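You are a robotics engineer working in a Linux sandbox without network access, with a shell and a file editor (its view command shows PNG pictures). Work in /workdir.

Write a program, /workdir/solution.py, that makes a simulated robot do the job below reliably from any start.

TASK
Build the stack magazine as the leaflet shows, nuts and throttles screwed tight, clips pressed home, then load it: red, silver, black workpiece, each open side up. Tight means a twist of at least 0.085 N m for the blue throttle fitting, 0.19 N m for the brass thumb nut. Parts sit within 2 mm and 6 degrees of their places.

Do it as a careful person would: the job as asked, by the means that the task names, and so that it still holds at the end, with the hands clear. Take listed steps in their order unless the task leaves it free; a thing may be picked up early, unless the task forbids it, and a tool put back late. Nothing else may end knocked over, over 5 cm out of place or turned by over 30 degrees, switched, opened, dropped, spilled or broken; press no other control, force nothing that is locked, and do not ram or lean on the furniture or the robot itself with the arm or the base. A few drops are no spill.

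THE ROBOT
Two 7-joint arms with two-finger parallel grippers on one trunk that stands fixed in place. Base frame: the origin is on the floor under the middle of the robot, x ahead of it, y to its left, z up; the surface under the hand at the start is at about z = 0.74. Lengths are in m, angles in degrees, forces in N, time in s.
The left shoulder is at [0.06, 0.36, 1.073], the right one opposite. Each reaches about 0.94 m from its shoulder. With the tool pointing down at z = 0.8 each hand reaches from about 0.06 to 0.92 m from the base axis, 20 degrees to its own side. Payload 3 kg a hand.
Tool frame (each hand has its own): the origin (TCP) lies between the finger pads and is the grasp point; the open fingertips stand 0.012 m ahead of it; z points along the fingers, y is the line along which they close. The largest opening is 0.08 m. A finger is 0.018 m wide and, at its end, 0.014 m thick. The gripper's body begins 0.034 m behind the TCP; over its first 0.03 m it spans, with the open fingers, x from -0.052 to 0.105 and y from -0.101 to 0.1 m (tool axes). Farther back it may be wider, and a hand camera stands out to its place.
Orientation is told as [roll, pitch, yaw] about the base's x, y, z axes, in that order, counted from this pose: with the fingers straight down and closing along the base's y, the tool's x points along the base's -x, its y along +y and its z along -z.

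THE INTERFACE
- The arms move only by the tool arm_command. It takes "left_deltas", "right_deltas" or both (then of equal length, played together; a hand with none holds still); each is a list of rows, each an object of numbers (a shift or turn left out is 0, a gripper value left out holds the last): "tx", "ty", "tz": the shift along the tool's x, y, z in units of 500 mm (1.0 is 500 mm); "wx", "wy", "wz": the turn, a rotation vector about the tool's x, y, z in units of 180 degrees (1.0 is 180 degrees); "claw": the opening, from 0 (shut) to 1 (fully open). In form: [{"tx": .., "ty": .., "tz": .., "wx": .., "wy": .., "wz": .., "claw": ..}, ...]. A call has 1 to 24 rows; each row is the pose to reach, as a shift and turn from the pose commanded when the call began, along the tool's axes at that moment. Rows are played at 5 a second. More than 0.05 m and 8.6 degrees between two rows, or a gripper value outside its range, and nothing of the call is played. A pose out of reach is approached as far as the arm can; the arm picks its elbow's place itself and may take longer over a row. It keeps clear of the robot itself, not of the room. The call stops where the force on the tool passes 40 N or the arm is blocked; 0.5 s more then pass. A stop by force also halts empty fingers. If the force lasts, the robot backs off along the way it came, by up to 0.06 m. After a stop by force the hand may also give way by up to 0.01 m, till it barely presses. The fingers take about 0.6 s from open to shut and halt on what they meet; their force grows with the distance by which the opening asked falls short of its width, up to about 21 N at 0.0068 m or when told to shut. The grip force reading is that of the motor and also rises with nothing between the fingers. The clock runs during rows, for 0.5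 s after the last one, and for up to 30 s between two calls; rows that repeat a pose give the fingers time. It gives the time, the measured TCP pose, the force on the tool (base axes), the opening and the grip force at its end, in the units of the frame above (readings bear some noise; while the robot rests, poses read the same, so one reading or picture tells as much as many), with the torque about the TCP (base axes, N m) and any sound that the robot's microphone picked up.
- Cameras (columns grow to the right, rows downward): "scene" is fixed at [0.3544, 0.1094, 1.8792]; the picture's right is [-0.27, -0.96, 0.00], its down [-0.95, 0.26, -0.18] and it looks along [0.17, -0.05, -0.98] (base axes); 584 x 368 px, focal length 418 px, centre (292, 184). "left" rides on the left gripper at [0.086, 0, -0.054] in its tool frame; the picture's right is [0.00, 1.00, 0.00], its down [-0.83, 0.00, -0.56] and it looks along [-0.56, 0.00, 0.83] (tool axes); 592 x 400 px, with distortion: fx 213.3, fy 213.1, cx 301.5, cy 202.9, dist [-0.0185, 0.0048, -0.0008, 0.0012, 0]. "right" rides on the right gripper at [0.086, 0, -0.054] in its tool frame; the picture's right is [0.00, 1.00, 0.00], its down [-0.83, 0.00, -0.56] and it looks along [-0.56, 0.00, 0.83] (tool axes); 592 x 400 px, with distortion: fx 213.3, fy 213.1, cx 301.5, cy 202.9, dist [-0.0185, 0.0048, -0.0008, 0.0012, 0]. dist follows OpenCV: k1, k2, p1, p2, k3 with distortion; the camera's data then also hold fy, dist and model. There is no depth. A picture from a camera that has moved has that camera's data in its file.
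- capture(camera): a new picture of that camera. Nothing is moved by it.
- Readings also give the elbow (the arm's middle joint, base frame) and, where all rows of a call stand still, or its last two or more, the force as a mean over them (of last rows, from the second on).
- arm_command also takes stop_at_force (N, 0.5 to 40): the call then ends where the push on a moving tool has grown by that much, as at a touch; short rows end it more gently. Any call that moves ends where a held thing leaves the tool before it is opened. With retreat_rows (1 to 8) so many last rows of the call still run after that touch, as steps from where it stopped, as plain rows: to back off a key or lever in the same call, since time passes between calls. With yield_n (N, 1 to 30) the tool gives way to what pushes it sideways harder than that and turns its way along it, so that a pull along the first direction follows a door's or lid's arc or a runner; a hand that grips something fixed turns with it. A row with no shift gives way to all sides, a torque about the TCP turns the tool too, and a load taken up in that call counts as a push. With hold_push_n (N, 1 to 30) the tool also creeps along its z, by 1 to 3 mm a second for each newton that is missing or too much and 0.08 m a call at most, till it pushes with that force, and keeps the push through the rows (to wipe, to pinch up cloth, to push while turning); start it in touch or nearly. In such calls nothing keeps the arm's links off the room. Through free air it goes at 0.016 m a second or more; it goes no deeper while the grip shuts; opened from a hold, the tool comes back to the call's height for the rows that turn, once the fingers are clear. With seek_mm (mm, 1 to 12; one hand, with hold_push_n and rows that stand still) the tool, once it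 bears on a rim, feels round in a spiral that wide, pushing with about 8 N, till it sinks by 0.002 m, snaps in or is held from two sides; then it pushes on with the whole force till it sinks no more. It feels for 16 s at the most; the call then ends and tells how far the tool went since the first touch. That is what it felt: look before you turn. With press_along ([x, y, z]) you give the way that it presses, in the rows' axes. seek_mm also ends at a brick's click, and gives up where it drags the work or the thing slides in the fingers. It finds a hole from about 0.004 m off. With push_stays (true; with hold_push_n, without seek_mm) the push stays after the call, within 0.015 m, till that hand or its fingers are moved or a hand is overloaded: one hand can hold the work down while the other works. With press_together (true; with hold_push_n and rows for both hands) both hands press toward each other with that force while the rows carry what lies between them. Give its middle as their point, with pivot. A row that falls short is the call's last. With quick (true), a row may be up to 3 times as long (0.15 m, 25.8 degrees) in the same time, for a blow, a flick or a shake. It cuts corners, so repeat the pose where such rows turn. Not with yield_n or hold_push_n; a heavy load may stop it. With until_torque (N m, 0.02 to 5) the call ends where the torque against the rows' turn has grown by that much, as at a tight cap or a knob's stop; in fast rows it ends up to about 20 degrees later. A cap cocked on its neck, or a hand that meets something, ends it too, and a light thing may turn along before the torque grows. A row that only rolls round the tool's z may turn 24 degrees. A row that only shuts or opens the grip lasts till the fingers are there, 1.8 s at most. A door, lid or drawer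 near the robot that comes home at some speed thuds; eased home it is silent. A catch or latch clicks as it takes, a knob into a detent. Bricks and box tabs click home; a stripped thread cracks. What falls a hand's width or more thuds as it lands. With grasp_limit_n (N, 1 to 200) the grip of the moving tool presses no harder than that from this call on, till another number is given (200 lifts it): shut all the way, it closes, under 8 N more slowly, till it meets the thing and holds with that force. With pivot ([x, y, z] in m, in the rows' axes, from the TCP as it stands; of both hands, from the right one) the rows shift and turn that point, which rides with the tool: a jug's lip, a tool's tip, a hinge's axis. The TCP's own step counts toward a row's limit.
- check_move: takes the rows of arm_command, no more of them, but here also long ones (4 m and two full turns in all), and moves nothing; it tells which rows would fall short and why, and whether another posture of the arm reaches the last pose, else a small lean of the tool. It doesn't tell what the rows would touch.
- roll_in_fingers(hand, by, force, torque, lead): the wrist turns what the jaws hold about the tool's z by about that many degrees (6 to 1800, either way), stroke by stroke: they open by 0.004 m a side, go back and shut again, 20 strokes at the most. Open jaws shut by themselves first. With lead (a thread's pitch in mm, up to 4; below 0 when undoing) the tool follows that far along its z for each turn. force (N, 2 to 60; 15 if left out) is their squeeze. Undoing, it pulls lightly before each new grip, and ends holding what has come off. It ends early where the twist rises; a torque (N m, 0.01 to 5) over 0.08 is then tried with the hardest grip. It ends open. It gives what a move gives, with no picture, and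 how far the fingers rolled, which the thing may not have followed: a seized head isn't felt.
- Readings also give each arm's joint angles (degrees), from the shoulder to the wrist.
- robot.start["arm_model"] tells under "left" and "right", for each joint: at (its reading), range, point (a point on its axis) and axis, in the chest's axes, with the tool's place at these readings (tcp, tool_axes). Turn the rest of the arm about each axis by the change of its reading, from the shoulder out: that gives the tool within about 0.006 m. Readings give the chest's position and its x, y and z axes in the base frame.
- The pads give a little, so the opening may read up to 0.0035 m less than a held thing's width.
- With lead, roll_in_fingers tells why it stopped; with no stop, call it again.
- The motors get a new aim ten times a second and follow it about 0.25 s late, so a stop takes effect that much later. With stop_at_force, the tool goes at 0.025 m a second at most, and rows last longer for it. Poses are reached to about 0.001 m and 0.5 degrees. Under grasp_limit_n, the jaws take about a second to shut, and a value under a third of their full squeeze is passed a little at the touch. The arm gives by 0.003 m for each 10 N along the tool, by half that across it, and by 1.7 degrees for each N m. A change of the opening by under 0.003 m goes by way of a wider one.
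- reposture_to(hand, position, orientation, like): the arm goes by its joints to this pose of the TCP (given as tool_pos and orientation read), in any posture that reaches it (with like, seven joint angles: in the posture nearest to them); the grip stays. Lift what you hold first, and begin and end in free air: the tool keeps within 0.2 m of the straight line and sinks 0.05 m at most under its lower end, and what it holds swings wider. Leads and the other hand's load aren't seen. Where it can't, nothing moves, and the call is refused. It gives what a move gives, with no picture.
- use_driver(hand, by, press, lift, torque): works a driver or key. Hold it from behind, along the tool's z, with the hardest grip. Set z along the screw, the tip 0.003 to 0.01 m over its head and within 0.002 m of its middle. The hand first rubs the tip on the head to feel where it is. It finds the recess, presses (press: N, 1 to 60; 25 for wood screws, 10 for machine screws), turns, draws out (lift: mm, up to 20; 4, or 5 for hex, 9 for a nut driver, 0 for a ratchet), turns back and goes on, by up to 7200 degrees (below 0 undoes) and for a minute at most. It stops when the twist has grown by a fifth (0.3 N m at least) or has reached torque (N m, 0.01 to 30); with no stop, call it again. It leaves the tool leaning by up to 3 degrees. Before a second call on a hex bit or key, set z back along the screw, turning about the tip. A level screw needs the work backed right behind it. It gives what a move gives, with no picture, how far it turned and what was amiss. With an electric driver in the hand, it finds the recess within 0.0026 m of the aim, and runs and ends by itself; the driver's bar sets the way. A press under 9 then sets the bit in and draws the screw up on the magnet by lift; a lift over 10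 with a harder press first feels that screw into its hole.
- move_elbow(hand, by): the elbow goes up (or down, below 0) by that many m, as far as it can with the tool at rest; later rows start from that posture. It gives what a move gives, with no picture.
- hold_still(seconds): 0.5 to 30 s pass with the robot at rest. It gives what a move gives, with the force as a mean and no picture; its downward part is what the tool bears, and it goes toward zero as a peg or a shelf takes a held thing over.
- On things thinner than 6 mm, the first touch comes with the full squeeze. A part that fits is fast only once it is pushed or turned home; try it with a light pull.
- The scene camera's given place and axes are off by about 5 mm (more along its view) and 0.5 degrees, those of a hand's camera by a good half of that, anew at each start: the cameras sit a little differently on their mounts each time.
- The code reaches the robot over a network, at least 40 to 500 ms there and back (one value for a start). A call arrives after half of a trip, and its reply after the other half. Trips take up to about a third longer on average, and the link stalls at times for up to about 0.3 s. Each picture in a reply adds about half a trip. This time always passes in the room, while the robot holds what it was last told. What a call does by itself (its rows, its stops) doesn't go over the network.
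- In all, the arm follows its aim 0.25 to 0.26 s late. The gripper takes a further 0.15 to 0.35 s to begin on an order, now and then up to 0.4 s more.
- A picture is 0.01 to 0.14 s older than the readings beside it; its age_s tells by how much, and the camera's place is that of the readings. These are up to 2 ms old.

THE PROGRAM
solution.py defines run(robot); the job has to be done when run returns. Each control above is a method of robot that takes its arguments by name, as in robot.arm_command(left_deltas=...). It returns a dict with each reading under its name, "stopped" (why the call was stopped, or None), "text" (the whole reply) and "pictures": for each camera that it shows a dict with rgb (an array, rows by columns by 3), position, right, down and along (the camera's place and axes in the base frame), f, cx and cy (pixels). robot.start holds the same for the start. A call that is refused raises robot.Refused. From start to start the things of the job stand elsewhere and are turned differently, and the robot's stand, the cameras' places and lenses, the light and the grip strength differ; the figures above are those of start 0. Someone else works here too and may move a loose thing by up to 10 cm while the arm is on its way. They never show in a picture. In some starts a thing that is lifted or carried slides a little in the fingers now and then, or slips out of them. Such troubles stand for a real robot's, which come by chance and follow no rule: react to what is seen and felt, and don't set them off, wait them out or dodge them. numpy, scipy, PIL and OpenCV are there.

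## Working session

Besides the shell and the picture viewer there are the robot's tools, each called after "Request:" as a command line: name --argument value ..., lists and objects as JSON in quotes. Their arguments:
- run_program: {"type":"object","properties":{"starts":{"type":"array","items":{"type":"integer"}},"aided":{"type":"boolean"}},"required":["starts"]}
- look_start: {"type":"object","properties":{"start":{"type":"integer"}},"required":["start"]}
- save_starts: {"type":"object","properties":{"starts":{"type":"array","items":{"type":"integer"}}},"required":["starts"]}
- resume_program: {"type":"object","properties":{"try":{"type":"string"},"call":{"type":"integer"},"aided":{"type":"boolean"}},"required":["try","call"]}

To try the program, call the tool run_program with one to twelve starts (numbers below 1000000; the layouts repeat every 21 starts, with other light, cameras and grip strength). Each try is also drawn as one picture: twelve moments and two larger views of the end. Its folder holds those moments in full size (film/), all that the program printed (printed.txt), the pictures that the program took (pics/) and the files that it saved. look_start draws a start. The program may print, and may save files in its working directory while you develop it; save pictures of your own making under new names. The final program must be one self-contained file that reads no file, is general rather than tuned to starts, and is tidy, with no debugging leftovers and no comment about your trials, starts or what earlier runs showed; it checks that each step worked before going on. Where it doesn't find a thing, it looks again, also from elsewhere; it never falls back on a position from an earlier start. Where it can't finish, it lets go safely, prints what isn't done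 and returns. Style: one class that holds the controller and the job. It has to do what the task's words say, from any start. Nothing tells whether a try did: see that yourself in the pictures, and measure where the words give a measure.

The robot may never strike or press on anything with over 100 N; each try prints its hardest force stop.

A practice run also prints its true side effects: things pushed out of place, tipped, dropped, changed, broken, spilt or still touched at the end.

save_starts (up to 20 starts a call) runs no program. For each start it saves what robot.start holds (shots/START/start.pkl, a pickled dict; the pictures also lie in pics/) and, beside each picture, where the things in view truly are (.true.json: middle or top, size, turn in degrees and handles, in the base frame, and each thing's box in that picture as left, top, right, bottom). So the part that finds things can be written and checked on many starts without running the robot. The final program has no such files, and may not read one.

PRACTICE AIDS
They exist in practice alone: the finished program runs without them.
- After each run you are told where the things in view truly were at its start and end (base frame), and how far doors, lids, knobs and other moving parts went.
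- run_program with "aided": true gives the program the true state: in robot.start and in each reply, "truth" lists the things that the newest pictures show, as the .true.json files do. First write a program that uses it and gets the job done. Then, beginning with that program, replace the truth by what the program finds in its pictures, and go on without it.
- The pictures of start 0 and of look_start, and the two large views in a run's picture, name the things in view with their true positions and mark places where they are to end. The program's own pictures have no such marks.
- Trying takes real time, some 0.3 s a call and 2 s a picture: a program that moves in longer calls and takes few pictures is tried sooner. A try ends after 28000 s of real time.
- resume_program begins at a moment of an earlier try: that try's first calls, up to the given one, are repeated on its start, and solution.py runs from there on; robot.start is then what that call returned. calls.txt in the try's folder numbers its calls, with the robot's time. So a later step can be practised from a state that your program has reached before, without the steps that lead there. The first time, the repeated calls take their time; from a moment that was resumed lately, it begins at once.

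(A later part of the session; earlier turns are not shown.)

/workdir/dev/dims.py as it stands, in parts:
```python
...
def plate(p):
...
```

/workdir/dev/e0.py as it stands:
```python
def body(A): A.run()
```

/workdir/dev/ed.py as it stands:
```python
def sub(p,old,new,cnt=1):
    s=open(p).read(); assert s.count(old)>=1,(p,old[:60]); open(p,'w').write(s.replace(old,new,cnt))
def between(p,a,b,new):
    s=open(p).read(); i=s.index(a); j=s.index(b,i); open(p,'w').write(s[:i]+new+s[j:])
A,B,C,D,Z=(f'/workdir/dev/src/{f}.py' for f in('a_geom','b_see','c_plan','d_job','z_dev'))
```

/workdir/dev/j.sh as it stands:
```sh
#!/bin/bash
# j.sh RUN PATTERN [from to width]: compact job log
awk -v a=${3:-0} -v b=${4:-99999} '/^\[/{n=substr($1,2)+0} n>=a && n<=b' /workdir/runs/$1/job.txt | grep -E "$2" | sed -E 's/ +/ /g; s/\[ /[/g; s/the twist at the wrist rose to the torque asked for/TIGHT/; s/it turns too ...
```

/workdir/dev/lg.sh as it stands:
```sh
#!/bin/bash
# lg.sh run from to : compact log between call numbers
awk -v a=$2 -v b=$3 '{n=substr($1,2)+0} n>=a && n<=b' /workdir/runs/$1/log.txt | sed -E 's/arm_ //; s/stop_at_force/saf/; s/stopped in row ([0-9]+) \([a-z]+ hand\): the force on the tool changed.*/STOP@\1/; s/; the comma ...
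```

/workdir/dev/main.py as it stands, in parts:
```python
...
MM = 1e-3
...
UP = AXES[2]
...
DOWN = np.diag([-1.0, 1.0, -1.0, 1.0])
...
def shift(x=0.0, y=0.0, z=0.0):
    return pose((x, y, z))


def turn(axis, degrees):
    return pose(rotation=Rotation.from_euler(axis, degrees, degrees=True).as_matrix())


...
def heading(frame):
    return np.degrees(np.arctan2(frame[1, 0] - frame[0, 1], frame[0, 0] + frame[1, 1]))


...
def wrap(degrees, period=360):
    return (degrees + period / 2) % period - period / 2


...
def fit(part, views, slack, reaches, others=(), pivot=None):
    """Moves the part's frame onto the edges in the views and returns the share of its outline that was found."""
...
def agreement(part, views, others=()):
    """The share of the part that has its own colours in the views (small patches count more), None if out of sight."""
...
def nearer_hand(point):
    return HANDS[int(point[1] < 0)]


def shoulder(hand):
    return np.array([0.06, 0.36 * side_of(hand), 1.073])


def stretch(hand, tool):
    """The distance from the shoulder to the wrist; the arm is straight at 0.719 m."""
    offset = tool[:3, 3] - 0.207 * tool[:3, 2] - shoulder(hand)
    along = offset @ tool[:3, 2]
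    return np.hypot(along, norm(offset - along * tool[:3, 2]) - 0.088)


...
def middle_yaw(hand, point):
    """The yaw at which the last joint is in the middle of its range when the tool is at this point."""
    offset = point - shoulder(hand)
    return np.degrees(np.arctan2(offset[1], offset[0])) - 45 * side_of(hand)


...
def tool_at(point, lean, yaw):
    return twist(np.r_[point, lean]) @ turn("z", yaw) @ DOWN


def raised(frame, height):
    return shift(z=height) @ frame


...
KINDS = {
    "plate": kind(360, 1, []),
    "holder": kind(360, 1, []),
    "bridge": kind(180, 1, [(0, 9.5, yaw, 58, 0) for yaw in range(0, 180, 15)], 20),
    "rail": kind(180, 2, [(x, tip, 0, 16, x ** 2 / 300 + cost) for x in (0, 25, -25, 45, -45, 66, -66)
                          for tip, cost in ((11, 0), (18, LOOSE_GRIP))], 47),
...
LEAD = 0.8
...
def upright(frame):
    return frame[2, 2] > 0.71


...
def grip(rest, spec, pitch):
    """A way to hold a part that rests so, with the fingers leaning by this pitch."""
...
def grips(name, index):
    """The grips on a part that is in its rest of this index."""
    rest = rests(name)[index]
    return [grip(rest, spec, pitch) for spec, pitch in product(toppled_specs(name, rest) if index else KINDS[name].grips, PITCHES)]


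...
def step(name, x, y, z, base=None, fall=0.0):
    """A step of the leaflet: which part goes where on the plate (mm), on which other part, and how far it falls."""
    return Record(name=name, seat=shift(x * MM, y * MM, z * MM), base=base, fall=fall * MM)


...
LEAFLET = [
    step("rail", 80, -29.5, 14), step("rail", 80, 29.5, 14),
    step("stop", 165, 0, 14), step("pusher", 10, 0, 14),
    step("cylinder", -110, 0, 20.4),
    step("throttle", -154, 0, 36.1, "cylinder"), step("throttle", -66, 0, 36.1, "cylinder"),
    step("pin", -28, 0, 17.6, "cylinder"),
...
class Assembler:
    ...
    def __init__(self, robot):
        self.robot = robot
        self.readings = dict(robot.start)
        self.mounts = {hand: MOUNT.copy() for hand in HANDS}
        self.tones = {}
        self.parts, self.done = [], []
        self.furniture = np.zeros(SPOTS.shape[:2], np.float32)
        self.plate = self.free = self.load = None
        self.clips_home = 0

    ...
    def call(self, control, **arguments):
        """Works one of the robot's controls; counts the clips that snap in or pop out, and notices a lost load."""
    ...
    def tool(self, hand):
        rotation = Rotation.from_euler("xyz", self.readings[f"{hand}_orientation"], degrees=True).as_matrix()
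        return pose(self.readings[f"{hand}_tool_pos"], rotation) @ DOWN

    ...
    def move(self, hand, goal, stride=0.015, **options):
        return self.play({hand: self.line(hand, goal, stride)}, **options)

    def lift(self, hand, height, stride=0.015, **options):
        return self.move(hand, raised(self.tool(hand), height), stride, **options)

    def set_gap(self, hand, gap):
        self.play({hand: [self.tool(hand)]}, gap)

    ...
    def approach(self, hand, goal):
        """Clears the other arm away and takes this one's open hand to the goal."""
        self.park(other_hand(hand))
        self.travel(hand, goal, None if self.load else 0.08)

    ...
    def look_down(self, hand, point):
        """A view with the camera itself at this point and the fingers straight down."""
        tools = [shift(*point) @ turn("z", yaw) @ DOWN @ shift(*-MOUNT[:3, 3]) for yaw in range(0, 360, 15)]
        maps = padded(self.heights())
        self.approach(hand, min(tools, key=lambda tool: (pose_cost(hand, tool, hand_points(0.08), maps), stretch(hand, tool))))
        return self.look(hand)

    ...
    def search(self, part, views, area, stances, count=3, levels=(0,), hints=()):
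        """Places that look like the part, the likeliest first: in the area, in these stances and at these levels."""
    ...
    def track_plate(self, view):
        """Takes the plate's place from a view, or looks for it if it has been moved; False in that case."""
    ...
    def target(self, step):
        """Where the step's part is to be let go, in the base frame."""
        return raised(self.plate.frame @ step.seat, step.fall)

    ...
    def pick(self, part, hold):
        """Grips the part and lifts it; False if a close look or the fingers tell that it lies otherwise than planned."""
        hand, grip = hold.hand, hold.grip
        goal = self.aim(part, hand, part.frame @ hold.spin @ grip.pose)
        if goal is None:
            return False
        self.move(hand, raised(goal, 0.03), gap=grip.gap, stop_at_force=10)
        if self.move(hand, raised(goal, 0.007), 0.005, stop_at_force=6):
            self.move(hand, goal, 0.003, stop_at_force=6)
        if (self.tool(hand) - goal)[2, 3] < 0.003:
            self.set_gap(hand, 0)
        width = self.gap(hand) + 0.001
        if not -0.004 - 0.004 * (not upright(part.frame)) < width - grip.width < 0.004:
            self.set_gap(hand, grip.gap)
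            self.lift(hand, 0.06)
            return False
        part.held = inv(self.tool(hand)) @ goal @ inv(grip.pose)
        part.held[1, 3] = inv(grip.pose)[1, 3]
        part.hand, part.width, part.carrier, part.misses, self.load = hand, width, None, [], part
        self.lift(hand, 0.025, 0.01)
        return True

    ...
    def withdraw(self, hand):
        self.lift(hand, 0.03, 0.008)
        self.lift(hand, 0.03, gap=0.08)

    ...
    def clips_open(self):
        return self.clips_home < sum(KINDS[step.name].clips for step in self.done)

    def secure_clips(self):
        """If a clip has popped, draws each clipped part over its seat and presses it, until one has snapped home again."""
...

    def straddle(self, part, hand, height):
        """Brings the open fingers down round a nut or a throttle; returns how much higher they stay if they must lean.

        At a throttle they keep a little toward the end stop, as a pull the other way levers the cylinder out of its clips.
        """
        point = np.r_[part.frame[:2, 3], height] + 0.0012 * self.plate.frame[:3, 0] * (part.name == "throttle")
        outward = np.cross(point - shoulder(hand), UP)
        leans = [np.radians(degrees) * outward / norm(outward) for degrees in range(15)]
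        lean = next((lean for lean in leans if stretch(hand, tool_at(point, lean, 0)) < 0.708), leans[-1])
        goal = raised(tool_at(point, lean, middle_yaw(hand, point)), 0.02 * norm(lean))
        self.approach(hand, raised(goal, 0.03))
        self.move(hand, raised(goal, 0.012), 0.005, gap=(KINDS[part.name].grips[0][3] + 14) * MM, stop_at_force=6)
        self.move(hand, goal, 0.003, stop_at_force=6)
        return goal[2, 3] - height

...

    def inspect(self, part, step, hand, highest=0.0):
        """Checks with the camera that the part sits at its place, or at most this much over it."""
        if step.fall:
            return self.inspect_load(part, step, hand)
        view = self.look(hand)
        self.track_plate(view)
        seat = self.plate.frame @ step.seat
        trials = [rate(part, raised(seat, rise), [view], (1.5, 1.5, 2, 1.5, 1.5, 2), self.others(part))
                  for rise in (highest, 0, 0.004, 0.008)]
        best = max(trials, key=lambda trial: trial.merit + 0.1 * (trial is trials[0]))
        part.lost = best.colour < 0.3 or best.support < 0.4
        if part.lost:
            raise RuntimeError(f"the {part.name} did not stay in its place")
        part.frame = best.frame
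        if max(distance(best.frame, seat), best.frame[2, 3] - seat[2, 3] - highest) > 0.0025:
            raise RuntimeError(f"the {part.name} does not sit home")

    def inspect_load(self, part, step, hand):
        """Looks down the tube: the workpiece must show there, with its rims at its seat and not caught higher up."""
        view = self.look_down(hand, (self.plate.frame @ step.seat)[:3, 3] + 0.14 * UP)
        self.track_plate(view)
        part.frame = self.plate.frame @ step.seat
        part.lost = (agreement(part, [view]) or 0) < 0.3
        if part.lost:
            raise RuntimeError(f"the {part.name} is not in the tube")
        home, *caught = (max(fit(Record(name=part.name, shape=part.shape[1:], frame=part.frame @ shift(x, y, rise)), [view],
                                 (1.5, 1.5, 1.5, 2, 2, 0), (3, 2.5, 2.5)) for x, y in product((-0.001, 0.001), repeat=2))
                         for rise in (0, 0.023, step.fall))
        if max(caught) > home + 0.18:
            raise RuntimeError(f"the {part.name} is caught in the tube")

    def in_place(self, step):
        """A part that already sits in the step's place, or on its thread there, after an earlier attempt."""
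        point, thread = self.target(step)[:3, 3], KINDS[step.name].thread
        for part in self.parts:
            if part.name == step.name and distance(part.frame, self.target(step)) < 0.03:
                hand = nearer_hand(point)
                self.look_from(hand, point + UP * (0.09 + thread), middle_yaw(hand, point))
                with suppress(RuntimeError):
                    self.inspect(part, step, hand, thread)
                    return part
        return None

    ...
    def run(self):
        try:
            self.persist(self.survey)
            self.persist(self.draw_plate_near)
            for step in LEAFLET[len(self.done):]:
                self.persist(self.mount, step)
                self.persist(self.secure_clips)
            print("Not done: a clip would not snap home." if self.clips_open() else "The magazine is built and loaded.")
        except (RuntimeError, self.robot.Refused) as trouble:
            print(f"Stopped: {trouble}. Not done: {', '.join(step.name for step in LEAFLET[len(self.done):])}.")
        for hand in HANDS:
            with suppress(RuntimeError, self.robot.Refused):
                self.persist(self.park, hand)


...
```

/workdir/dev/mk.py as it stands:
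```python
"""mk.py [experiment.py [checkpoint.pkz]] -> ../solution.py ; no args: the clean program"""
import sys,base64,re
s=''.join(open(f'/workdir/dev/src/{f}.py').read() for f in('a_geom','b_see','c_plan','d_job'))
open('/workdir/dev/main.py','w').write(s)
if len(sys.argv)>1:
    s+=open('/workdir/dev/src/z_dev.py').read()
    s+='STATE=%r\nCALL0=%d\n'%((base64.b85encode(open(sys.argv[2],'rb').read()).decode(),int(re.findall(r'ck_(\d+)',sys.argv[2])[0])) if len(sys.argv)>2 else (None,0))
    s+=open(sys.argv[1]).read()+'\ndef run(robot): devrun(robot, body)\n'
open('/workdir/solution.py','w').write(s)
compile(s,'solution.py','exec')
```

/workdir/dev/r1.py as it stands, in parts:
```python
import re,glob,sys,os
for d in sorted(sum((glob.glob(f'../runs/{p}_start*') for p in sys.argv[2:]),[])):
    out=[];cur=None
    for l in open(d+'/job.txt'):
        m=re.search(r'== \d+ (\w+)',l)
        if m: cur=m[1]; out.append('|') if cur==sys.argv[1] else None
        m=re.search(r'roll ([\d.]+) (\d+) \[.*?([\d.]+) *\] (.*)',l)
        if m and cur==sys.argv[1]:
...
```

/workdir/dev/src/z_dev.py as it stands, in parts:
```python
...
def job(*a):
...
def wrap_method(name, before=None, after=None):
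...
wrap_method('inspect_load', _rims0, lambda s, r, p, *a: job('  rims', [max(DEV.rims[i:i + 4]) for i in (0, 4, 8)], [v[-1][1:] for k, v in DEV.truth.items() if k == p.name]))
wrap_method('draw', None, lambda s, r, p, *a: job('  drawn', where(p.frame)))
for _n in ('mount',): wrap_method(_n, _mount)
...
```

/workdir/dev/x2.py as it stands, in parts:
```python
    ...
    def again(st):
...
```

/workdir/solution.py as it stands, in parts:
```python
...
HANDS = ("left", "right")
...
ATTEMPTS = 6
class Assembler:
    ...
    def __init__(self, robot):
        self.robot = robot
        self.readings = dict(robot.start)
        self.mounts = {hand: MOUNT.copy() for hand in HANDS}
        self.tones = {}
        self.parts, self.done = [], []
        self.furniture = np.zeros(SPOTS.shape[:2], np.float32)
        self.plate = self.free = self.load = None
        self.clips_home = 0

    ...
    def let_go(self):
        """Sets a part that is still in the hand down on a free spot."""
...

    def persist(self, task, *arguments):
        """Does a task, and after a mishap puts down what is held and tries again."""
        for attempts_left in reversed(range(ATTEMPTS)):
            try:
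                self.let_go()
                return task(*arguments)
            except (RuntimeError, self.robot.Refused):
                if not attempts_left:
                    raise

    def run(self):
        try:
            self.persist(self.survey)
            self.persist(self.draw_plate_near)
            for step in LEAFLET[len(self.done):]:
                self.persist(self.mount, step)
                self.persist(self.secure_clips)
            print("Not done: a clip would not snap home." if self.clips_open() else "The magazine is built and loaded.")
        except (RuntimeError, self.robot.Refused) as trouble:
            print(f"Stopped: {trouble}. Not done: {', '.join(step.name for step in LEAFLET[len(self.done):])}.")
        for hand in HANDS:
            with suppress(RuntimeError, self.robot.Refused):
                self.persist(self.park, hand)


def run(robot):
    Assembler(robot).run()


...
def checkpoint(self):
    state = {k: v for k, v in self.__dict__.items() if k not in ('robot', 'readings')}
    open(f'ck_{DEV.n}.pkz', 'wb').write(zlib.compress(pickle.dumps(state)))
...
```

```bash
cd /workdir/dev; for r in 021_start50 035_start108 035_start113 026_start74 026_start80 020_start29; do echo -n "$r: "; python r2.py $r 0 900; done; ./j.sh 021_start50 'roll' 400 700 60 | tail -10 | tr '\n' ' '
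```

```text
021_start50: 
035_start108: 
035_start113: 
026_start74: 380:0.56:0.799:-158  
026_start80: 
020_start29: 
[539] roll 720.0 6 [699.8 -42.4 817.6] [540] roll 720.0 6 [699.5 -42.6 816.3] [543] roll 720.0 6 [699.6 -42.3 814.2] [545] roll 28.0 2 [699.3 -42.6 816.5] TIGHT [546] roll 2.0 2 [699.2 -43.4 816.4] TIGHT [570] roll 720.0 6 [759.7 -117.8 816. ] [572] roll 720.0 6 [759.9 -117.2 817. ] [573] roll 720.0 6 [759.2 -117.6 814.8] [575] roll 12.0 2 [758.9 -117.3 816.3] TIGHT [576] roll 1.0 2 [759.1 -117.3 816.4] TIGHT 
```

```bash
cd /workdir/dev; export OMP_NUM_THREADS=1 OPENBLAS_NUM_THREADS=1; cat > x4.py <<'E'
def body(A):
    st=LEAFLET[12]; F=A.plate.frame@st.seat; hand='right'
    centre=(A.plate.frame@LEAFLET[11].seat)[:3,3]
    d=F[:3,3]-centre; radial=np.degrees(np.arctan2(d[1],d[0]))
    yaw=min((radial+k*180 for k in(-1,0,1)),key=lambda y:abs(wrap(y-middle_yaw(hand,F[:3,3]))))
    A.approach(hand,tool_at(F[:3,3]+UP*.06,(0,0,0),yaw+24))
    for h in(.0275,.022):
        for stride in(4,12,24):
            out=[]
            for tq in(.15,.19,.22,.26,.3):
                goal=tool_at(F[:3,3]+UP*h,(0,0,0),yaw+24)
                A.move(hand,goal,.003,gap=.033); A.move(hand,goal,.002)
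                A.set_gap(hand,0); y0=heading(A.tool(hand)@DOWN)
                r=A.call('arm_command',right_deltas=[dict(wz=a/180) for a in range(stride,49,stride)],until_torque=tq)
                out.append((tq,int(round(y0-heading(A.tool(hand)@DOWN))),int(bool(r['stopped'])),r[hand+'_moment'][2]))
                if r['stopped'] and len(out)==1: job(r['stopped'])
                A.set_gap(hand,.033)
            job('H',h,'stride',stride,A.tool(hand)[:3,3]*1e3,out)
E
python mk.py x4.py ../runs/035_start110/ck_346.pkz
```

```text
(no output)
```

Request:
resume_program --try "035_start110" --call 346

```text
start 110: the program ran to its end; ended at 1444 s after 151 calls; force stops 0; side effects: none; picture: runs/037_start110/film.png
truly, at the start (base frame, m): feeder base plate middle [0.707, 0.033, 0.771], turned -89.0 degrees; gold guide rail middle [0.693, 0.405, 0.753], turned 2.0 degrees; gold guide rail middle [0.923, 0.315, 0.753], turned 163.0 degrees; white pusher middle [0.55, 0.335, 0.751], turned 106.0 degrees; orange link pin middle [0.591, 0.153, 0.756], turned 127.0 degrees; red end stop middle [0.703, 0.314, 0.756], turned -3.0 degrees; blue tube bridge middle [0.762, -0.216, 0.75], turned -92.0 degrees; clear magazine tube middle [0.698, -0.317, 0.775], turned -78.0 degrees; red workpiece middle [0.585, -0.154, 0.752], turned -158.0 degrees; silver workpiece middle [0.799, -0.324, 0.752], turned 81.0 degrees; black workpiece middle [0.546, -0.224, 0.752], turned 81.0 degrees; push cylinder middle [0.618, 0.276, 0.751], turned -97.0 degrees; blue throttle fitting middle [0.58, 0.047, 0.757], turned 111.0 degrees; blue throttle fitting middle [0.802, 0.311, 0.757], turned 72.0 degrees; black reed switch middle [0.527, 0.005,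 0.772], turned -90.0 degrees; black reed switch middle [0.527, -0.041, 0.772], turned -90.0 degrees
truly, at the end (base frame, m): feeder base plate middle [0.704, 0.032, 0.771], turned -89.0 degrees; gold guide rail middle [0.675, -0.048, 0.767], turned -89.0 degrees; gold guide rail middle [0.735, -0.047, 0.767], turned 90.0 degrees; white pusher middle [0.704, 0.022, 0.765], turned -90.0 degrees; orange link pin middle [0.704, 0.06, 0.774], turned 82.0 degrees; blue tube bridge middle [0.705, -0.048, 0.791], turned -89.0 degrees; clear magazine tube middle [0.697, -0.317, 0.775], turned -78.0 degrees; red workpiece middle [0.585, -0.154, 0.752], turned -158.0 degrees; black workpiece middle [0.546, -0.224, 0.752], turned 81.0 degrees; push cylinder middle [0.703, 0.125, 0.771], turned -89.0 degrees; blue throttle fitting middle [0.703, 0.098, 0.793], turned 45.0 degrees; blue throttle fitting middle [0.702, 0.186, 0.793], turned 58.0 degrees; black reed switch middle [0.703, 0.122, 0.779], turned -90.0 degrees; black reed switch middle [0.703, 0.162, 0.779], turned -89.0 degrees; brass thumb nut middle [0.675, -0.01, 0.799], turned -171.0 degrees; brass thumb nut middle [0.604, -0.276, 0.751], turned 1.0 degrees
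```

```bash
cd /workdir/dev; grep -v '!stop' ../runs/037_start110/job.txt | cut -c1-260 | head -20
```

```text
[351] stopped in row 5 (right hand): the torque grew by the amount asked; the commanded pose is now the measured one
[372] H 0.0275 stride 4 [674.9  -9.2 816.8] [(0.15, 14, 1, -0.03), (0.19, 15, 1, 0.02), (0.22, 48, 0, 0.05), (0.26, 48, 0, 0.06), (0.3, 48, 0, 0.04)]
[376] stopped in row 3 (right hand): the torque grew by the amount asked; the commanded pose is now the measured one
[397] H 0.0275 stride 12 [675.8 -10.4 816.7] [(0.15, 17, 1, -0.1), (0.19, 37, 1, 0.01), (0.22, 48, 0, 0.04), (0.26, 48, 0, 0.07), (0.3, 48, 0, 0.05)]
[401] stopped in row 2 (right hand): the torque grew by the amount asked; the commanded pose is now the measured one
[422] H 0.0275 stride 24 [675.3  -9.6 816.2] [(0.15, 19, 1, 0.11), (0.19, 38, 1, 0.0), (0.22, 48, 0, 0.05), (0.26, 48, 0, 0.04), (0.3, 48, 0, 0.04)]
[426] stopped in row 6 (right hand): the torque grew by the amount asked; the commanded pose is now the measured one
[447] H 0.022 stride 4 [675.   -8.8 811.9] [(0.15, 17, 1, -0.12), (0.19, 17, 1, -0.13), (0.22, 39, 1, -0.08), (0.26, 48, 0, 0.17), (0.3, 48, 0, 0.18)]
[451] stopped in row 3 (right hand): the torque grew by the amount asked; the commanded pose is now the measured one
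[472] H 0.022 stride 12 [675.3 -11.1 810.4] [(0.15, 20, 1, 0.02), (0.19, 19, 1, -0.03), (0.22, 41, 1, -0.03), (0.26, 48, 0, 0.07), (0.3, 48, 0, 0.07)]
[476] stopped in row 2 (right hand): the torque grew by the amount asked; the commanded pose is now the measured one
[497] H 0.022 stride 24 [674.7  -8.3 811.4] [(0.15, 45, 1, -0.05), (0.19, 44, 1, 0.06), (0.22, 48, 0, 0.18), (0.26, 49, 0, 0.19), (0.3, 48, 0, 0.06)]
[497] end 13 sim 1443.6 real 425
```

```bash
cd /workdir/dev; export OMP_NUM_THREADS=1 OPENBLAS_NUM_THREADS=1
cat > p2.py <<'E'
from ed import *
between(D,'    def straddle(self, part, hand, height):','    def inspect(self, part, step, hand, highest',
'''    def straddle(self, part, hand, height, yaw):
        """Brings the open fingers down round a nut or a throttle; returns how much higher they stay if they must lean."""
        point = np.r_[part.frame[:2, 3], height]
        outward = np.cross(point - shoulder(hand), UP)
        leans = [np.radians(degrees) * outward / norm(outward) for degrees in range(15)]
        lean = next((lean for lean in leans if stretch(hand, tool_at(point, lean, 0)) < 0.708), leans[-1])
        goal = raised(tool_at(point, lean, yaw), 0.02 * norm(lean))
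        self.approach(hand, raised(goal, 0.03))
        self.move(hand, raised(goal, 0.012), 0.005, gap=(KINDS[part.name].grips[0][3] + 14) * MM, stop_at_force=6)
        self.move(hand, goal, 0.003, stop_at_force=6)
        return goal[2, 3] - height

    def snug(self, nut, hand, seat):
        """Turns a nut on which the fingertips slip with a deeper grip, beside the bridge's collar; True if it takes its torque."""
        away, middle = (nut.frame - self.plate.frame @ LEAFLET[-1].seat)[:2, 3], middle_yaw(hand, nut.frame[:3, 3])
        self.straddle(nut, hand, seat + 0.022, middle + wrap(np.degrees(np.arctan2(away[1], away[0])) - middle, 180) + 24)
        start = self.tool(hand)
        for share in (1, 1, 0.92, 0.92):
            self.set_gap(hand, 0)
            held = not self.move(hand, self.tool(hand) @ turn("z", 48), until_torque=share * KINDS["nut"].torque)
            self.set_gap(hand, 0.034)
            if held:
                return True
            self.move(hand, start)
        return False

    def screw(self, part, step):
        """Turns a nut or a throttle on its thread until the twist has twice reached its torque; returns the hand."""
        kind, hand, seat = KINDS[part.name], nearer_hand(part.frame[:3, 3]), self.target(step)[2, 3]
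        self.secure_clips()
        stops, spare = 0, self.straddle(part, hand, seat + kind.turn_at + kind.thread / 2, middle_yaw(hand, part.frame[:3, 3]))
        for _ in range(int(kind.thread / (2 * LEAD * MM)) + 4):
            height = seat + kind.turn_at + max(part.frame[2, 3] - seat, 0) / 2 + spare
            for _ in range(2):
                if abs(height - self.tool(hand)[2, 3]) > 0.0006:
                    self.lift(hand, height - self.tool(hand)[2, 3], 0.002, stop_at_force=6)
            start, clips_before = self.tool(hand), self.clips_home
            reply = self.call("roll_in_fingers", hand=hand, by=720, force=60, torque=kind.torque, lead=LEAD)
            drift, told = shift(*(self.tool(hand) - start)[:2, 3]), reply["stopped"] or ""
            rolled = float(reply.get("fingers rolled", 0))
            self.plate.frame = drift @ self.plate.frame
            part.frame = raised(drift @ part.frame, -rolled / 360 * LEAD * MM)
            slip = re.search(r"at about ([\\d.]+) N m", told)
            stops += "torque asked for" in told or bool(slip and float(slip[1]) >= 0.9 * kind.torque)
            amiss = told and not slip and "torque asked for" not in told
            if stops == 2 or amiss or self.clips_home < clips_before:
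                break
        self.set_gap(hand, (kind.grips[0][3] + 14) * MM)
        self.withdraw(hand)
        if part.name == "nut" and not amiss and (stops < 2 or rolled > 10):
            stops += 2 * self.snug(part, hand, seat)
            self.withdraw(hand)
        if stops < 2:
            raise RuntimeError(f"the {part.name} did not come tight")
        return hand

''')
between(D,'    def inspect_load(self','    def in_place(self',
'''    def inspect_load(self, part, step, hand):
        """Looks down the tube, where the workpiece must show; if its rims twice lie over its seat, it is noted as caught."""
        for height in (0.14, 0.16):
            view = self.look_down(hand, (self.plate.frame @ step.seat)[:3, 3] + height * UP)
            self.track_plate(view)
            part.frame = self.plate.frame @ step.seat
            part.lost = (agreement(part, [view]) or 0) < 0.3
            if part.lost:
                raise RuntimeError(f"the {part.name} is not in the tube")
            home, *caught = (max(fit(Record(name=part.name, shape=part.shape[1:], frame=part.frame @ shift(x, y, rise)), [view],
                                     (1.5, 1.5, 1.5, 2, 2, 0), (3, 2.5, 2.5)) for x, y in product((-0.001, 0.001), repeat=2))
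                             for rise in (0, 0.023, step.fall))
            if max(caught) < home + 0.18:
                return
        self.faults.append(f"the {part.name} is caught in the tube")

''')
sub(D,'self.parts, self.done = [], []','self.parts, self.done, self.faults = [], [], []')
sub(D,'''            print("Not done: a clip would not snap home." if self.clips_open() else "The magazine is built and loaded.")
''','''            self.faults += ["a clip would not snap home"] * self.clips_open()
            print(f"Not done: {'; '.join(self.faults)}." if self.faults else "The magazine is built and loaded.")
''')
sub(Z,"wrap_method('draw',","wrap_method('snug', None, lambda s, r, *a: job('  !snug', r))\nwrap_method('draw',")
E
python p2.py; python mk.py; ./j.sh 035_start111 '!|==|plan|see|pick|held|release|inspect|seek|heard' 272 415 160 | head -90
```

```text
[273] inspect reed s0.24 c0.05 d [-0.1 -0.9 -0.1 0.7 -0. -0.7]
[279] !located reed [643.4 33.6 746.6] -86 tilt 91 ['[643.4 33.6 746.6] -86 tilt 91 m0.94 s0.71 c0.76', '[643.5 14.2 764.4] -120 tilt 174 m0.84 s0.40 c0.70', '[
[279] plan reed [643.4 33.6 746.6] -86 tilt 91 l lean 2 x -8 cost 47 -> [605.7 150.1 745.6] 120 tilt 90
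[281] see reed s0.69 c0.90 d [-0.2 -0.4 0.2 -0.8 0.3 -0.9]
[287] !not picked gap 33.8
[287] plan reed [643. 33.4 746.8] -86 tilt 92 l lean 2 x -8 cost 47 -> [605.7 150.1 745.6] 120 tilt 90
[289] see reed s0.75 c0.95 #1 d [1.1 -0.5 -8.4 0.1 -1.3 1.1]
[295] !not picked gap 34.0
[295] plan reed [642. 41.8 745.9] -85 tilt 90 r lean 2 x -8 cost 47 -> [580. 148.6 745.6] 90 tilt 90
[298] see reed s0.58 c0.88 #1 d [0.7 0.3 -6.7 0.1 -1.2 7.2]
[304] !not picked gap 33.8
[304] plan reed [641.9 48.5 745.3] -78 tilt 89 r lean 1 x -9 cost 48 -> [580. 148.6 745.6] 90 tilt 90
[306] see reed s0.56 c0.91 #1 d [0.1 0.8 -17.6 -0.7 -0.2 4.2]
[306] !not picked gap 79.9
[306] plan reed [641.8 66.2 745. ] -73 tilt 89 r lean 4 x -9 cost 48 -> [574.3 150.1 745.6] 60 tilt 90
[308] see reed s0.71 c0.89 d [-1.1 0.1 -0. -0.3 2.4 -11.4]
[314] !not picked gap 34.4
[314] plan reed [641.6 66.2 746.1] -84 tilt 91 r lean 8 x -9 cost 48 -> [574.3 150.1 745.6] 60 tilt 90
[316] !unseen reed s0.09 c.00 #1 d [1.5 24.6 -29.4 -63.8 -6. 1.9]
[316] !not picked gap 79.7
[323] !located reed [615.5 -66.3 746.1] -151 tilt 92 ['[615.5 -66.3 746.1] -151 tilt 92 m0.91 s0.65 c0.80', '[598.5 -73.4 763.7] 123 tilt 175 m0.79 s0.29 c0.61'
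[323] plan reed [615.5 -66.3 746.1] -151 tilt 92 r lean 9 x -9 cost 46 -> [525.7 189.9 745.6] -120 tilt 90
[326] see reed s0.80 c0.78 d [-0.9 -0.2 0.2 1.3 -0.9 -0.9]
[331] picked gap 23.3
[333] held reed s0.68 c0.90 d [-0.7 -0.1 -0.4 0.2 1.8 -0.1]
[338] plan reed [525.8 190.8 745.6] -120 tilt 90 r lean 34 x -11 cost 21 -> [540. 180. 740.] -30
[340] see reed s0.82 c0.86 #1 d [-1. -0.4 0.1 -0.2 -0.5 0.2]
[345] picked gap 23.1
[347] held reed s0.82 c0.93 d [0.2 -0.2 0.4 0. -0.2 -0.2]
[352] plan reed [539.9 179.7 740. ] -30 l lean 0 x 0 cost 2
[356] see reed s0.75 c0.85 #1 d [0.7 0.1 0. 0. 0. 0.4]
[361] picked gap 23.4
[363] held reed s0.63 c0.83 #1 d [0.2 -0.1 -2.4 -0.2 1.1 -0. ]
[367] release off [0.9 -2. 1.3]
[371] inspect reed s0.56 c0.87 #2 d [0.5 -0.2 4.5 -0.4 0. 0.7]
[371] !! mount the reed does not sit home
[371] == 10 reed t=915
[374] inspect reed s0.60 c0.81 #2 d [1.3 -0.6 3.5 -0.7 0.1 0.3]
[374] plan reed [728.3 65.5 771.6] -83 l lean 1 x 0 cost 3
[376] see reed s0.72 c0.87 #1 d [-42.7 0.5 -0.1 0. 0. -1.4]
[381] picked gap 23.3
[383] held reed s0.60 c0.76 #1 d [1.7 0.1 -2.8 0.3 0.8 -0.4]
[388] release off [1.2 -1.4 1. ]
[392] inspect reed s0.56 c0.83 #3 d [-0.7 -0.2 7. 0.1 -0.4 0.5]
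[392] !! mount the reed does not sit home
[392] == 10 reed t=941
[395] inspect reed s0.57 c0.79 #2 d [1.6 -0.7 4.4 -0.6 0.2 -0.1]
[395] plan reed [728.3 65.3 772.5] -83 l lean 1 x 0 cost 3
[397] see reed s0.64 c0.85 #1 d [-43.2 0.5 -0.1 0. 0. -0.8]
[402] picked gap 23.0
[404] held reed s0.58 c0.80 #1 d [1.8 0.2 -3.2 0.4 0.1 0.4]
[407] heard snap
[407] release off [0.6 2.5 3.1]
[411] inspect reed s0.72 c0.89 d [-0.1 -0.1 0.3 -0. 0.2 0.5]
[411] == 11 bridge t=965
[411] plan bridge [828.6 -305.6 740. ] 131 r lean 0 x 0 cost 3
[414] see bridge s0.70 c0.96 d [0.5 -0.1 -0. 0. 0. 0. ]
```

```bash
cd /workdir/dev; export OMP_NUM_THREADS=1 OPENBLAS_NUM_THREADS=1; ./lg.sh 035_start111 282 286 170 | grep -v '##'; ./lg.sh 035_start111 364 368 170 | grep -v '##';  ./lg.sh 035_start111 384 388 170 | grep -v '##'; ./lg.sh 035_start111 405 408 170 | grep -v '##'; ./j.sh 035_start111 '.' 255 273 150; python sv.py 035_start111:281:200,60,400,260:2 035_start111:363:200,100,400,300:2 035_start111:371:200,60,400,260:2 035_start111:383:200,100,400,300:2
```

```text
[282] 744s l 2 saf: 10,gap: 34.0 at [643.7 22.1 784. ] [1.4 -0.8 3.7] F [-0.8,-0.6,-0.8] M [0.03,-0.02,0.01] gap 34.3 0.0 | q 
[283] 746s l 5 saf: 6 at [644. 19.6 761.8] [1.4 -0.8 3.7] F [-1.2,-0.4,0.2] M [0.0,-0.03,0.0] gap 34.3 0.0 | q 
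[284] 747s l 3 saf: 6 at [643.2 21.4 754.8] [1.5 -1.1 3.3] F [0.8,-0.5,-0.1] M [0.0,0.03,0.01] gap 34.3 0.1 | q 
[285] 748s l 1 gap: 0.0 at [643. 21.5 754.4] [1.5 -1.1 3.3] F [-0.3,0.4,1.1] M [-0.01,0.02,0.0] gap 8.7 45.1 | q 
[286] 749s l 1 gap: 34.0 at [643. 21.5 754.4] [1.5 -1.1 3.3] F [-0.5,0.2,-0.4] M [0.0,0.0,-0.01] gap 33.8 0.1 | q 
[364] 905s l 3 saf: 8 at [729.3 65. 810. ] [0.2 0.8 -83.1] F [0.7,0.5,-0.1] M [-0.01,0.0,0.01] gap 23.3 44.9 | q 
[365] 907s l 4 saf: 8 at [728.9 65.2 804.2] [0.2 1.3 -83. ] F [0.3,0.5,-0.2] M [0.01,-0.02,0.02] gap 23.3 44.8 | q 
[366] 909s l 7 saf: 5 at [729.3 63.8 790.5] [0.2 1.3 -83.1] F [-0.1,-0.6,1.0] M [-0.01,-0.02,0.01] gap 23.3 45.1 STOP@7
[367] 910s l 4 saf: 18 at [730.1 63. 789.8] [0.4 1. -83.1] F [-5.5,1.0,16.7] M [-0.03,0.12,0.0] gap 23.3 44.7 | q 
[368] 912s l 1 gap: 32.4 at [729.8 63. 790.4] [0.4 1. -83.1] F [-0.5,-0.4,0.2] M [0.0,-0.02,0.0] gap 32.3 0.1 | q 
[384] 931s l 3 saf: 8 at [729.1 68.3 811. ] [-0.8 -1. -83.2] F [0.1,-0.4,0.1] M [0.01,0.01,0.03] gap 23.3 44.6 | q 
[385] 932s l 3 saf: 8 at [729.5 67.2 806.5] [-0.8 -1. -82.7] F [0.9,-0.2,0.7] M [-0.01,-0.02,0.0] gap 23.3 45.4 | q 
[386] 934s l 7 saf: 5 at [728.7 66.2 793.4] [-0.3 -0.9 -82.7] F [-0.5,0.5,1.0] M [0.02,0.01,0.04] gap 23.3 44.9 STOP@7
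[387] 935s l 3 hold_push_n: 10 at [729.4 66.5 792.7] [-0.2 -1. -82.8] F [-3.3,0.0,9.4] M [-0.05,0.04,0.0] gap 23.2 44.6 | q 
[388] 937s l 4 saf: 18 at [730.2 65.9 792. ] [-0.1 -1.1 -82.8] F [-9.4,2.6,22.2] M [-0.01,0.2,-0.04] gap 23.0 44.5 | q 
[405] 957s l 3 saf: 8 at [727.7 65.9 812.6] [-0.5 1. -83.7] F [0.4,0.8,-0.1] M [0.0,0.01,0.02] gap 23.0 45.0 | q 
[406] 959s l 4 saf: 8 at [728.8 68. 807. ] [-0.5 1. -83.2] F [-0.2,-0.2,-0.4] M [-0.01,0.02,0.0] gap 23.0 44.8 | q 
[407] 960s l 7 saf: 5 at [729.5 69.8 794.3] [-0.5 1.1 -83.2] F [-2.7,2.0,1.5] M [0.03,0.01,-0.04] gap 23.0 45.2 heard: snap STOP@6
[408] 962s l 1 gap: 32.0 at [729.2 70.4 794.3] [-0.4 1.1 -83.3] F [0.8,0.7,0.1] M [-0.04,0.0,-0.02] gap 32.4 0.0 | q 
[255] held reed s0.65 c0.79 d [-0.8 0. 0.6 -0. 1.5 0.1]
[255] plate plate s0.62 c0.93 d [0.2 0.1 -0. 0. -0. 0.3]
[255] base cylinder s0.67 c0.98 d [-0.1 0. 0. 0. -0. 0.1]
[258] heard snap
[258] release off [0.1 0.2 0.4]
[262] plate plate s0.66 c0.90 d [-0. -0.1 -0. -0. -0. -0.1]
[262] inspect reed s0.83 c0.71 d [-0.3 -0.1 0.3 0. 0.1 0.1]
[262] == 10 reed t=703
[262] plan reed [534.3 -107.8 761. ] -88 l lean 0 x 0 cost 3
[264] see reed s0.77 c0.73 d [0.5 0.7 0. 0. 0. 0.6]
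[269] picked gap 23.5
[270] !stop row 16 (left hand): the held thing left the tool
[270] !! call the reed slipped in the fingers
[270] == 10 reed t=718
[273] plate plate s0.70 c0.93 d [-0.1 -0.3 -0. 0. -0. -0.1]
[273] inspect reed s0.24 c0.05 d [-0.1 -0.9 -0.1 0.7 -0. -0.7]
```

View /workdir/v/m.png

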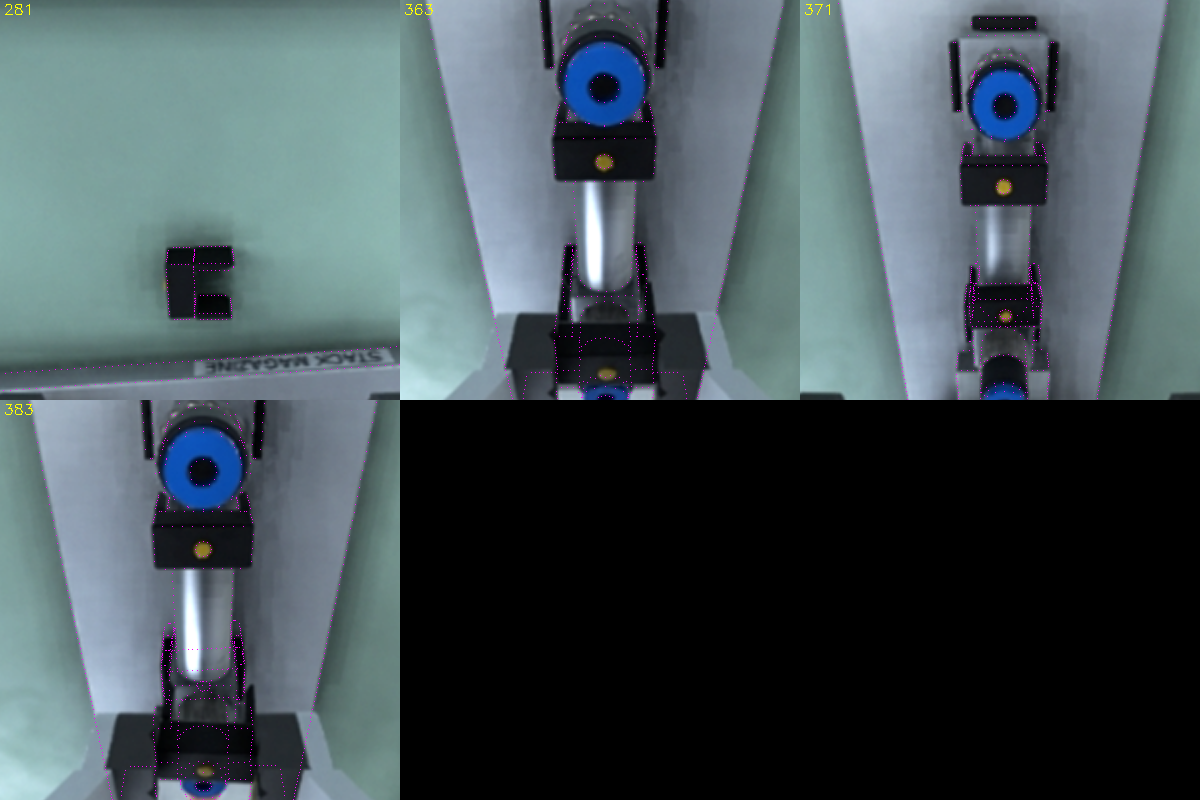

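```bash
cd /workdir/dev; export OMP_NUM_THREADS=1 OPENBLAS_NUM_THREADS=1; cat > p3.py <<'E'
from ed import *
sub(D,'''        if not -0.004 - 0.004 * (not upright(part.frame)) < width - grip.width < 0.004:''',
'''        if not (grip.width - 0.004 if upright(part.frame) else grip.width / 3) < width < grip.width + 0.004:''')
E
python p3.py; python mk.py e0.py ../runs/035_start110/ck_346.pkz
```

```text
(no output)
```

Request:
resume_program --try "035_start110" --call 346

```text
start 110: the program ran to its end; ended at 1859 s after 143 calls; force stops 0; side effects: none; picture: runs/038_start110/film.png
truly, at the start (base frame, m): feeder base plate middle [0.707, 0.033, 0.771], turned -89.0 degrees; gold guide rail middle [0.693, 0.405, 0.753], turned 2.0 degrees; gold guide rail middle [0.923, 0.315, 0.753], turned 163.0 degrees; white pusher middle [0.55, 0.335, 0.751], turned 106.0 degrees; orange link pin middle [0.591, 0.153, 0.756], turned 127.0 degrees; red end stop middle [0.703, 0.314, 0.756], turned -3.0 degrees; blue tube bridge middle [0.762, -0.216, 0.75], turned -92.0 degrees; clear magazine tube middle [0.698, -0.317, 0.775], turned -78.0 degrees; red workpiece middle [0.585, -0.154, 0.752], turned -158.0 degrees; silver workpiece middle [0.799, -0.324, 0.752], turned 81.0 degrees; black workpiece middle [0.546, -0.224, 0.752], turned 81.0 degrees; push cylinder middle [0.618, 0.276, 0.751], turned -97.0 degrees; blue throttle fitting middle [0.58, 0.047, 0.757], turned 111.0 degrees; blue throttle fitting middle [0.802, 0.311, 0.757], turned 72.0 degrees; black reed switch middle [0.527, 0.005, 0.772], turned -90.0 degrees; black reed switch middle [0.527, -0.041, 0.772], turned -90.0 degrees
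truly, at the end (base frame, m): feeder base plate middle [0.703, 0.031, 0.771], turned -90.0 degrees; gold guide rail middle [0.673, -0.049, 0.767], turned -90.0 degrees; gold guide rail middle [0.732, -0.049, 0.767], turned 90.0 degrees; white pusher middle [0.703, 0.021, 0.765], turned -91.0 degrees; orange link pin middle [0.703, 0.059, 0.774], turned 81.0 degrees; red end stop middle [0.703, -0.134, 0.77], turned 90.0 degrees; blue tube bridge middle [0.703, -0.049, 0.791], turned -90.0 degrees; clear magazine tube middle [0.703, -0.049, 0.824], turned -48.0 degrees; red workpiece middle [0.703, -0.05, 0.766], turned -143.0 degrees; silver workpiece middle [0.703, -0.049, 0.791], turned 111.0 degrees; black workpiece middle [0.704, -0.048, 0.816], turned 97.0 degrees; push cylinder middle [0.702, 0.123, 0.771], turned -90.0 degrees; blue throttle fitting middle [0.702, 0.097, 0.793], turned 44.0 degrees; blue throttle fitting middle [0.703, 0.185, 0.793], turned 57.0 degrees; black reed switch middle [0.702, 0.121, 0.779], turned -90.0 degrees; black reed switch middle [0.703, 0.161, 0.779], turned -90.0 degrees
The magazine is built and loaded.
```

```bash
cd /workdir/dev; R=$(ls ../runs | tail -1); echo $R; ./j.sh $R 'roll|!|==|rims|end|inspect' 0 999 150; cat ../runs/$R/printed.txt
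```

```text
038_start110
[346] == 13 nut t=0
[362] inspect nut s0.87 c0.87 d [0.1 0.1 0.5 -0. 0.2 0. ]
[366] roll 720.0 6 [736.2 -84.5 817. ]
[368] roll 720.0 6 [735.3 -85.4 816.2]
[370] roll 720.0 6 [735.3 -85.5 815.6]
[372] roll 584.0 7 [735. -86.5 816.3]
[373] roll 601.0 8 [734.1 -86. 816. ]
[374] roll 600.0 7 [734. -85.8 817.3]
[377] roll 292.0 8 [732.4 -87.3 816.9]
[382] !reach ['far as the arm can: row 1 (row 1: joint 7 at its end (1 is at the shoulder); short by .003 m and 4.0 degrees)']
[383] !reposture right
[393] !stop row 5 (right hand): the torque grew by the amount asked
[394] !snug True
[397] inspect nut s0.89 c0.86 d [0.3 0.1 0.7 -0.1 0.3 -0. ]
[397] == 14 tube t=1701
[413] inspect tube s0.70 c0.53 d [0.3 0.2 -0.8 0.1 -0.6 -0. ]
[413] == 15 red workpiece t=1730
[432] rims [np.float64(0.34), np.float64(0.31), np.float64(0.28)] []
[432] == 16 silver workpiece t=1759
[440] !stop row 2 (right hand): the held thing left the tool
[440] !! call the silver workpiece slipped in the fingers
[440] == 16 silver workpiece t=1774
[446] !located silver workpiece [801. -318.9 740. ] -0 ['[801. -318.9 740. ] -0 m1.18 s0.64 c0.75', '[802.9 -318.1 735.8] 0 tilt 3 m1.03 s0.42 c0.74',
[465] rims [np.float64(0.66), np.float64(0.3), np.float64(0.15)] []
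[465] == 17 black workpiece t=1817
[487] rims [np.float64(0.71), np.float64(0.27), np.float64(0.19)] []
[489] end 18 sim 1858.7 real 1167
The magazine is built and loaded.
```

```bash
cd /workdir/dev; export OMP_NUM_THREADS=1 OPENBLAS_NUM_THREADS=1; cat > p4.py <<'E'
from ed import *
between(D,'    def persist(self, task','def run(robot):',
'''    def persist(self, task, *arguments):
        """Does a task, and after a mishap puts down what is held and tries again."""
        for attempts_left in reversed(range(ATTEMPTS)):
            try:
                self.let_go()
                return task(*arguments)
            except self.mishaps:
                if not attempts_left:
                    raise

    def run(self):
        try:
            self.persist(self.survey)
            self.persist(self.draw_plate_near)
            for step in LEAFLET[len(self.done):]:
                self.persist(self.mount, step)
                self.persist(self.secure_clips)
        except self.mishaps as trouble:
            self.faults.append(f"{trouble}; left undone: {', '.join(step.name for step in LEAFLET[len(self.done):])}")
        if self.clips_open():
            self.faults.append("a clip would not snap home")
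        for hand in HANDS:
            with suppress(*self.mishaps):
                self.persist(self.park, hand)
        print(f"Not done: {'; '.join(self.faults)}." if self.faults else "The magazine is built and loaded.")


''')
sub(D,'''        self.robot = robot
''','''        self.robot = robot
        self.mishaps = (RuntimeError, ValueError, cv2.error, robot.Refused)
''')
sub(Z,"if k not in ('robot', 'readings')","if k not in ('robot', 'readings', 'mishaps')")
E
python p4.py; python mk.py; python - <<'E'
import ast,re
s=open('/workdir/solution.py').read(); t=ast.parse(s)
names=[n.name for n in ast.walk(t) if isinstance(n,(ast.FunctionDef,ast.ClassDef))]
for n in t.body:
    if isinstance(n,ast.Assign):
        for x in ast.walk(n.targets[0]):
            if isinstance(x,ast.Name): names.append(x.id)
    if isinstance(n,(ast.Import,ast.ImportFrom)): names+= [a.asname or a.name for a in n.names]
print('unused:',[n for n in set(names) if len(re.findall(r'\b'+n+r'\b',s))<2])
for f in ast.walk(t):
    if isinstance(f,ast.FunctionDef):
        st={x.id for x in ast.walk(f) if isinstance(x,ast.Name) and isinstance(x.ctx,ast.Store)}|{a.arg for a in f.args.args}
        ld={x.id for x in ast.walk(f) if isinstance(x,ast.Name) and isinstance(x.ctx,ast.Load)}
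        u=st-ld-{'_','self'}
        if u: print(f.name,u)
L=s.split('\n'); print(len(L),'lines; longest',max(map(len,L)),'; >130:',sum(len(l)>130 for l in L))
print([l.strip() for l in L if re.search(r'\bopen\(|pickle|truth|TODO|debug',l)], sum('print(' in l for l in L))
E
cp /workdir/solution.py old/clean_ctx11a.py
```

```text
unused: ['__init__']
1862 lines; longest 136 ; >130: 7
[] 1
```

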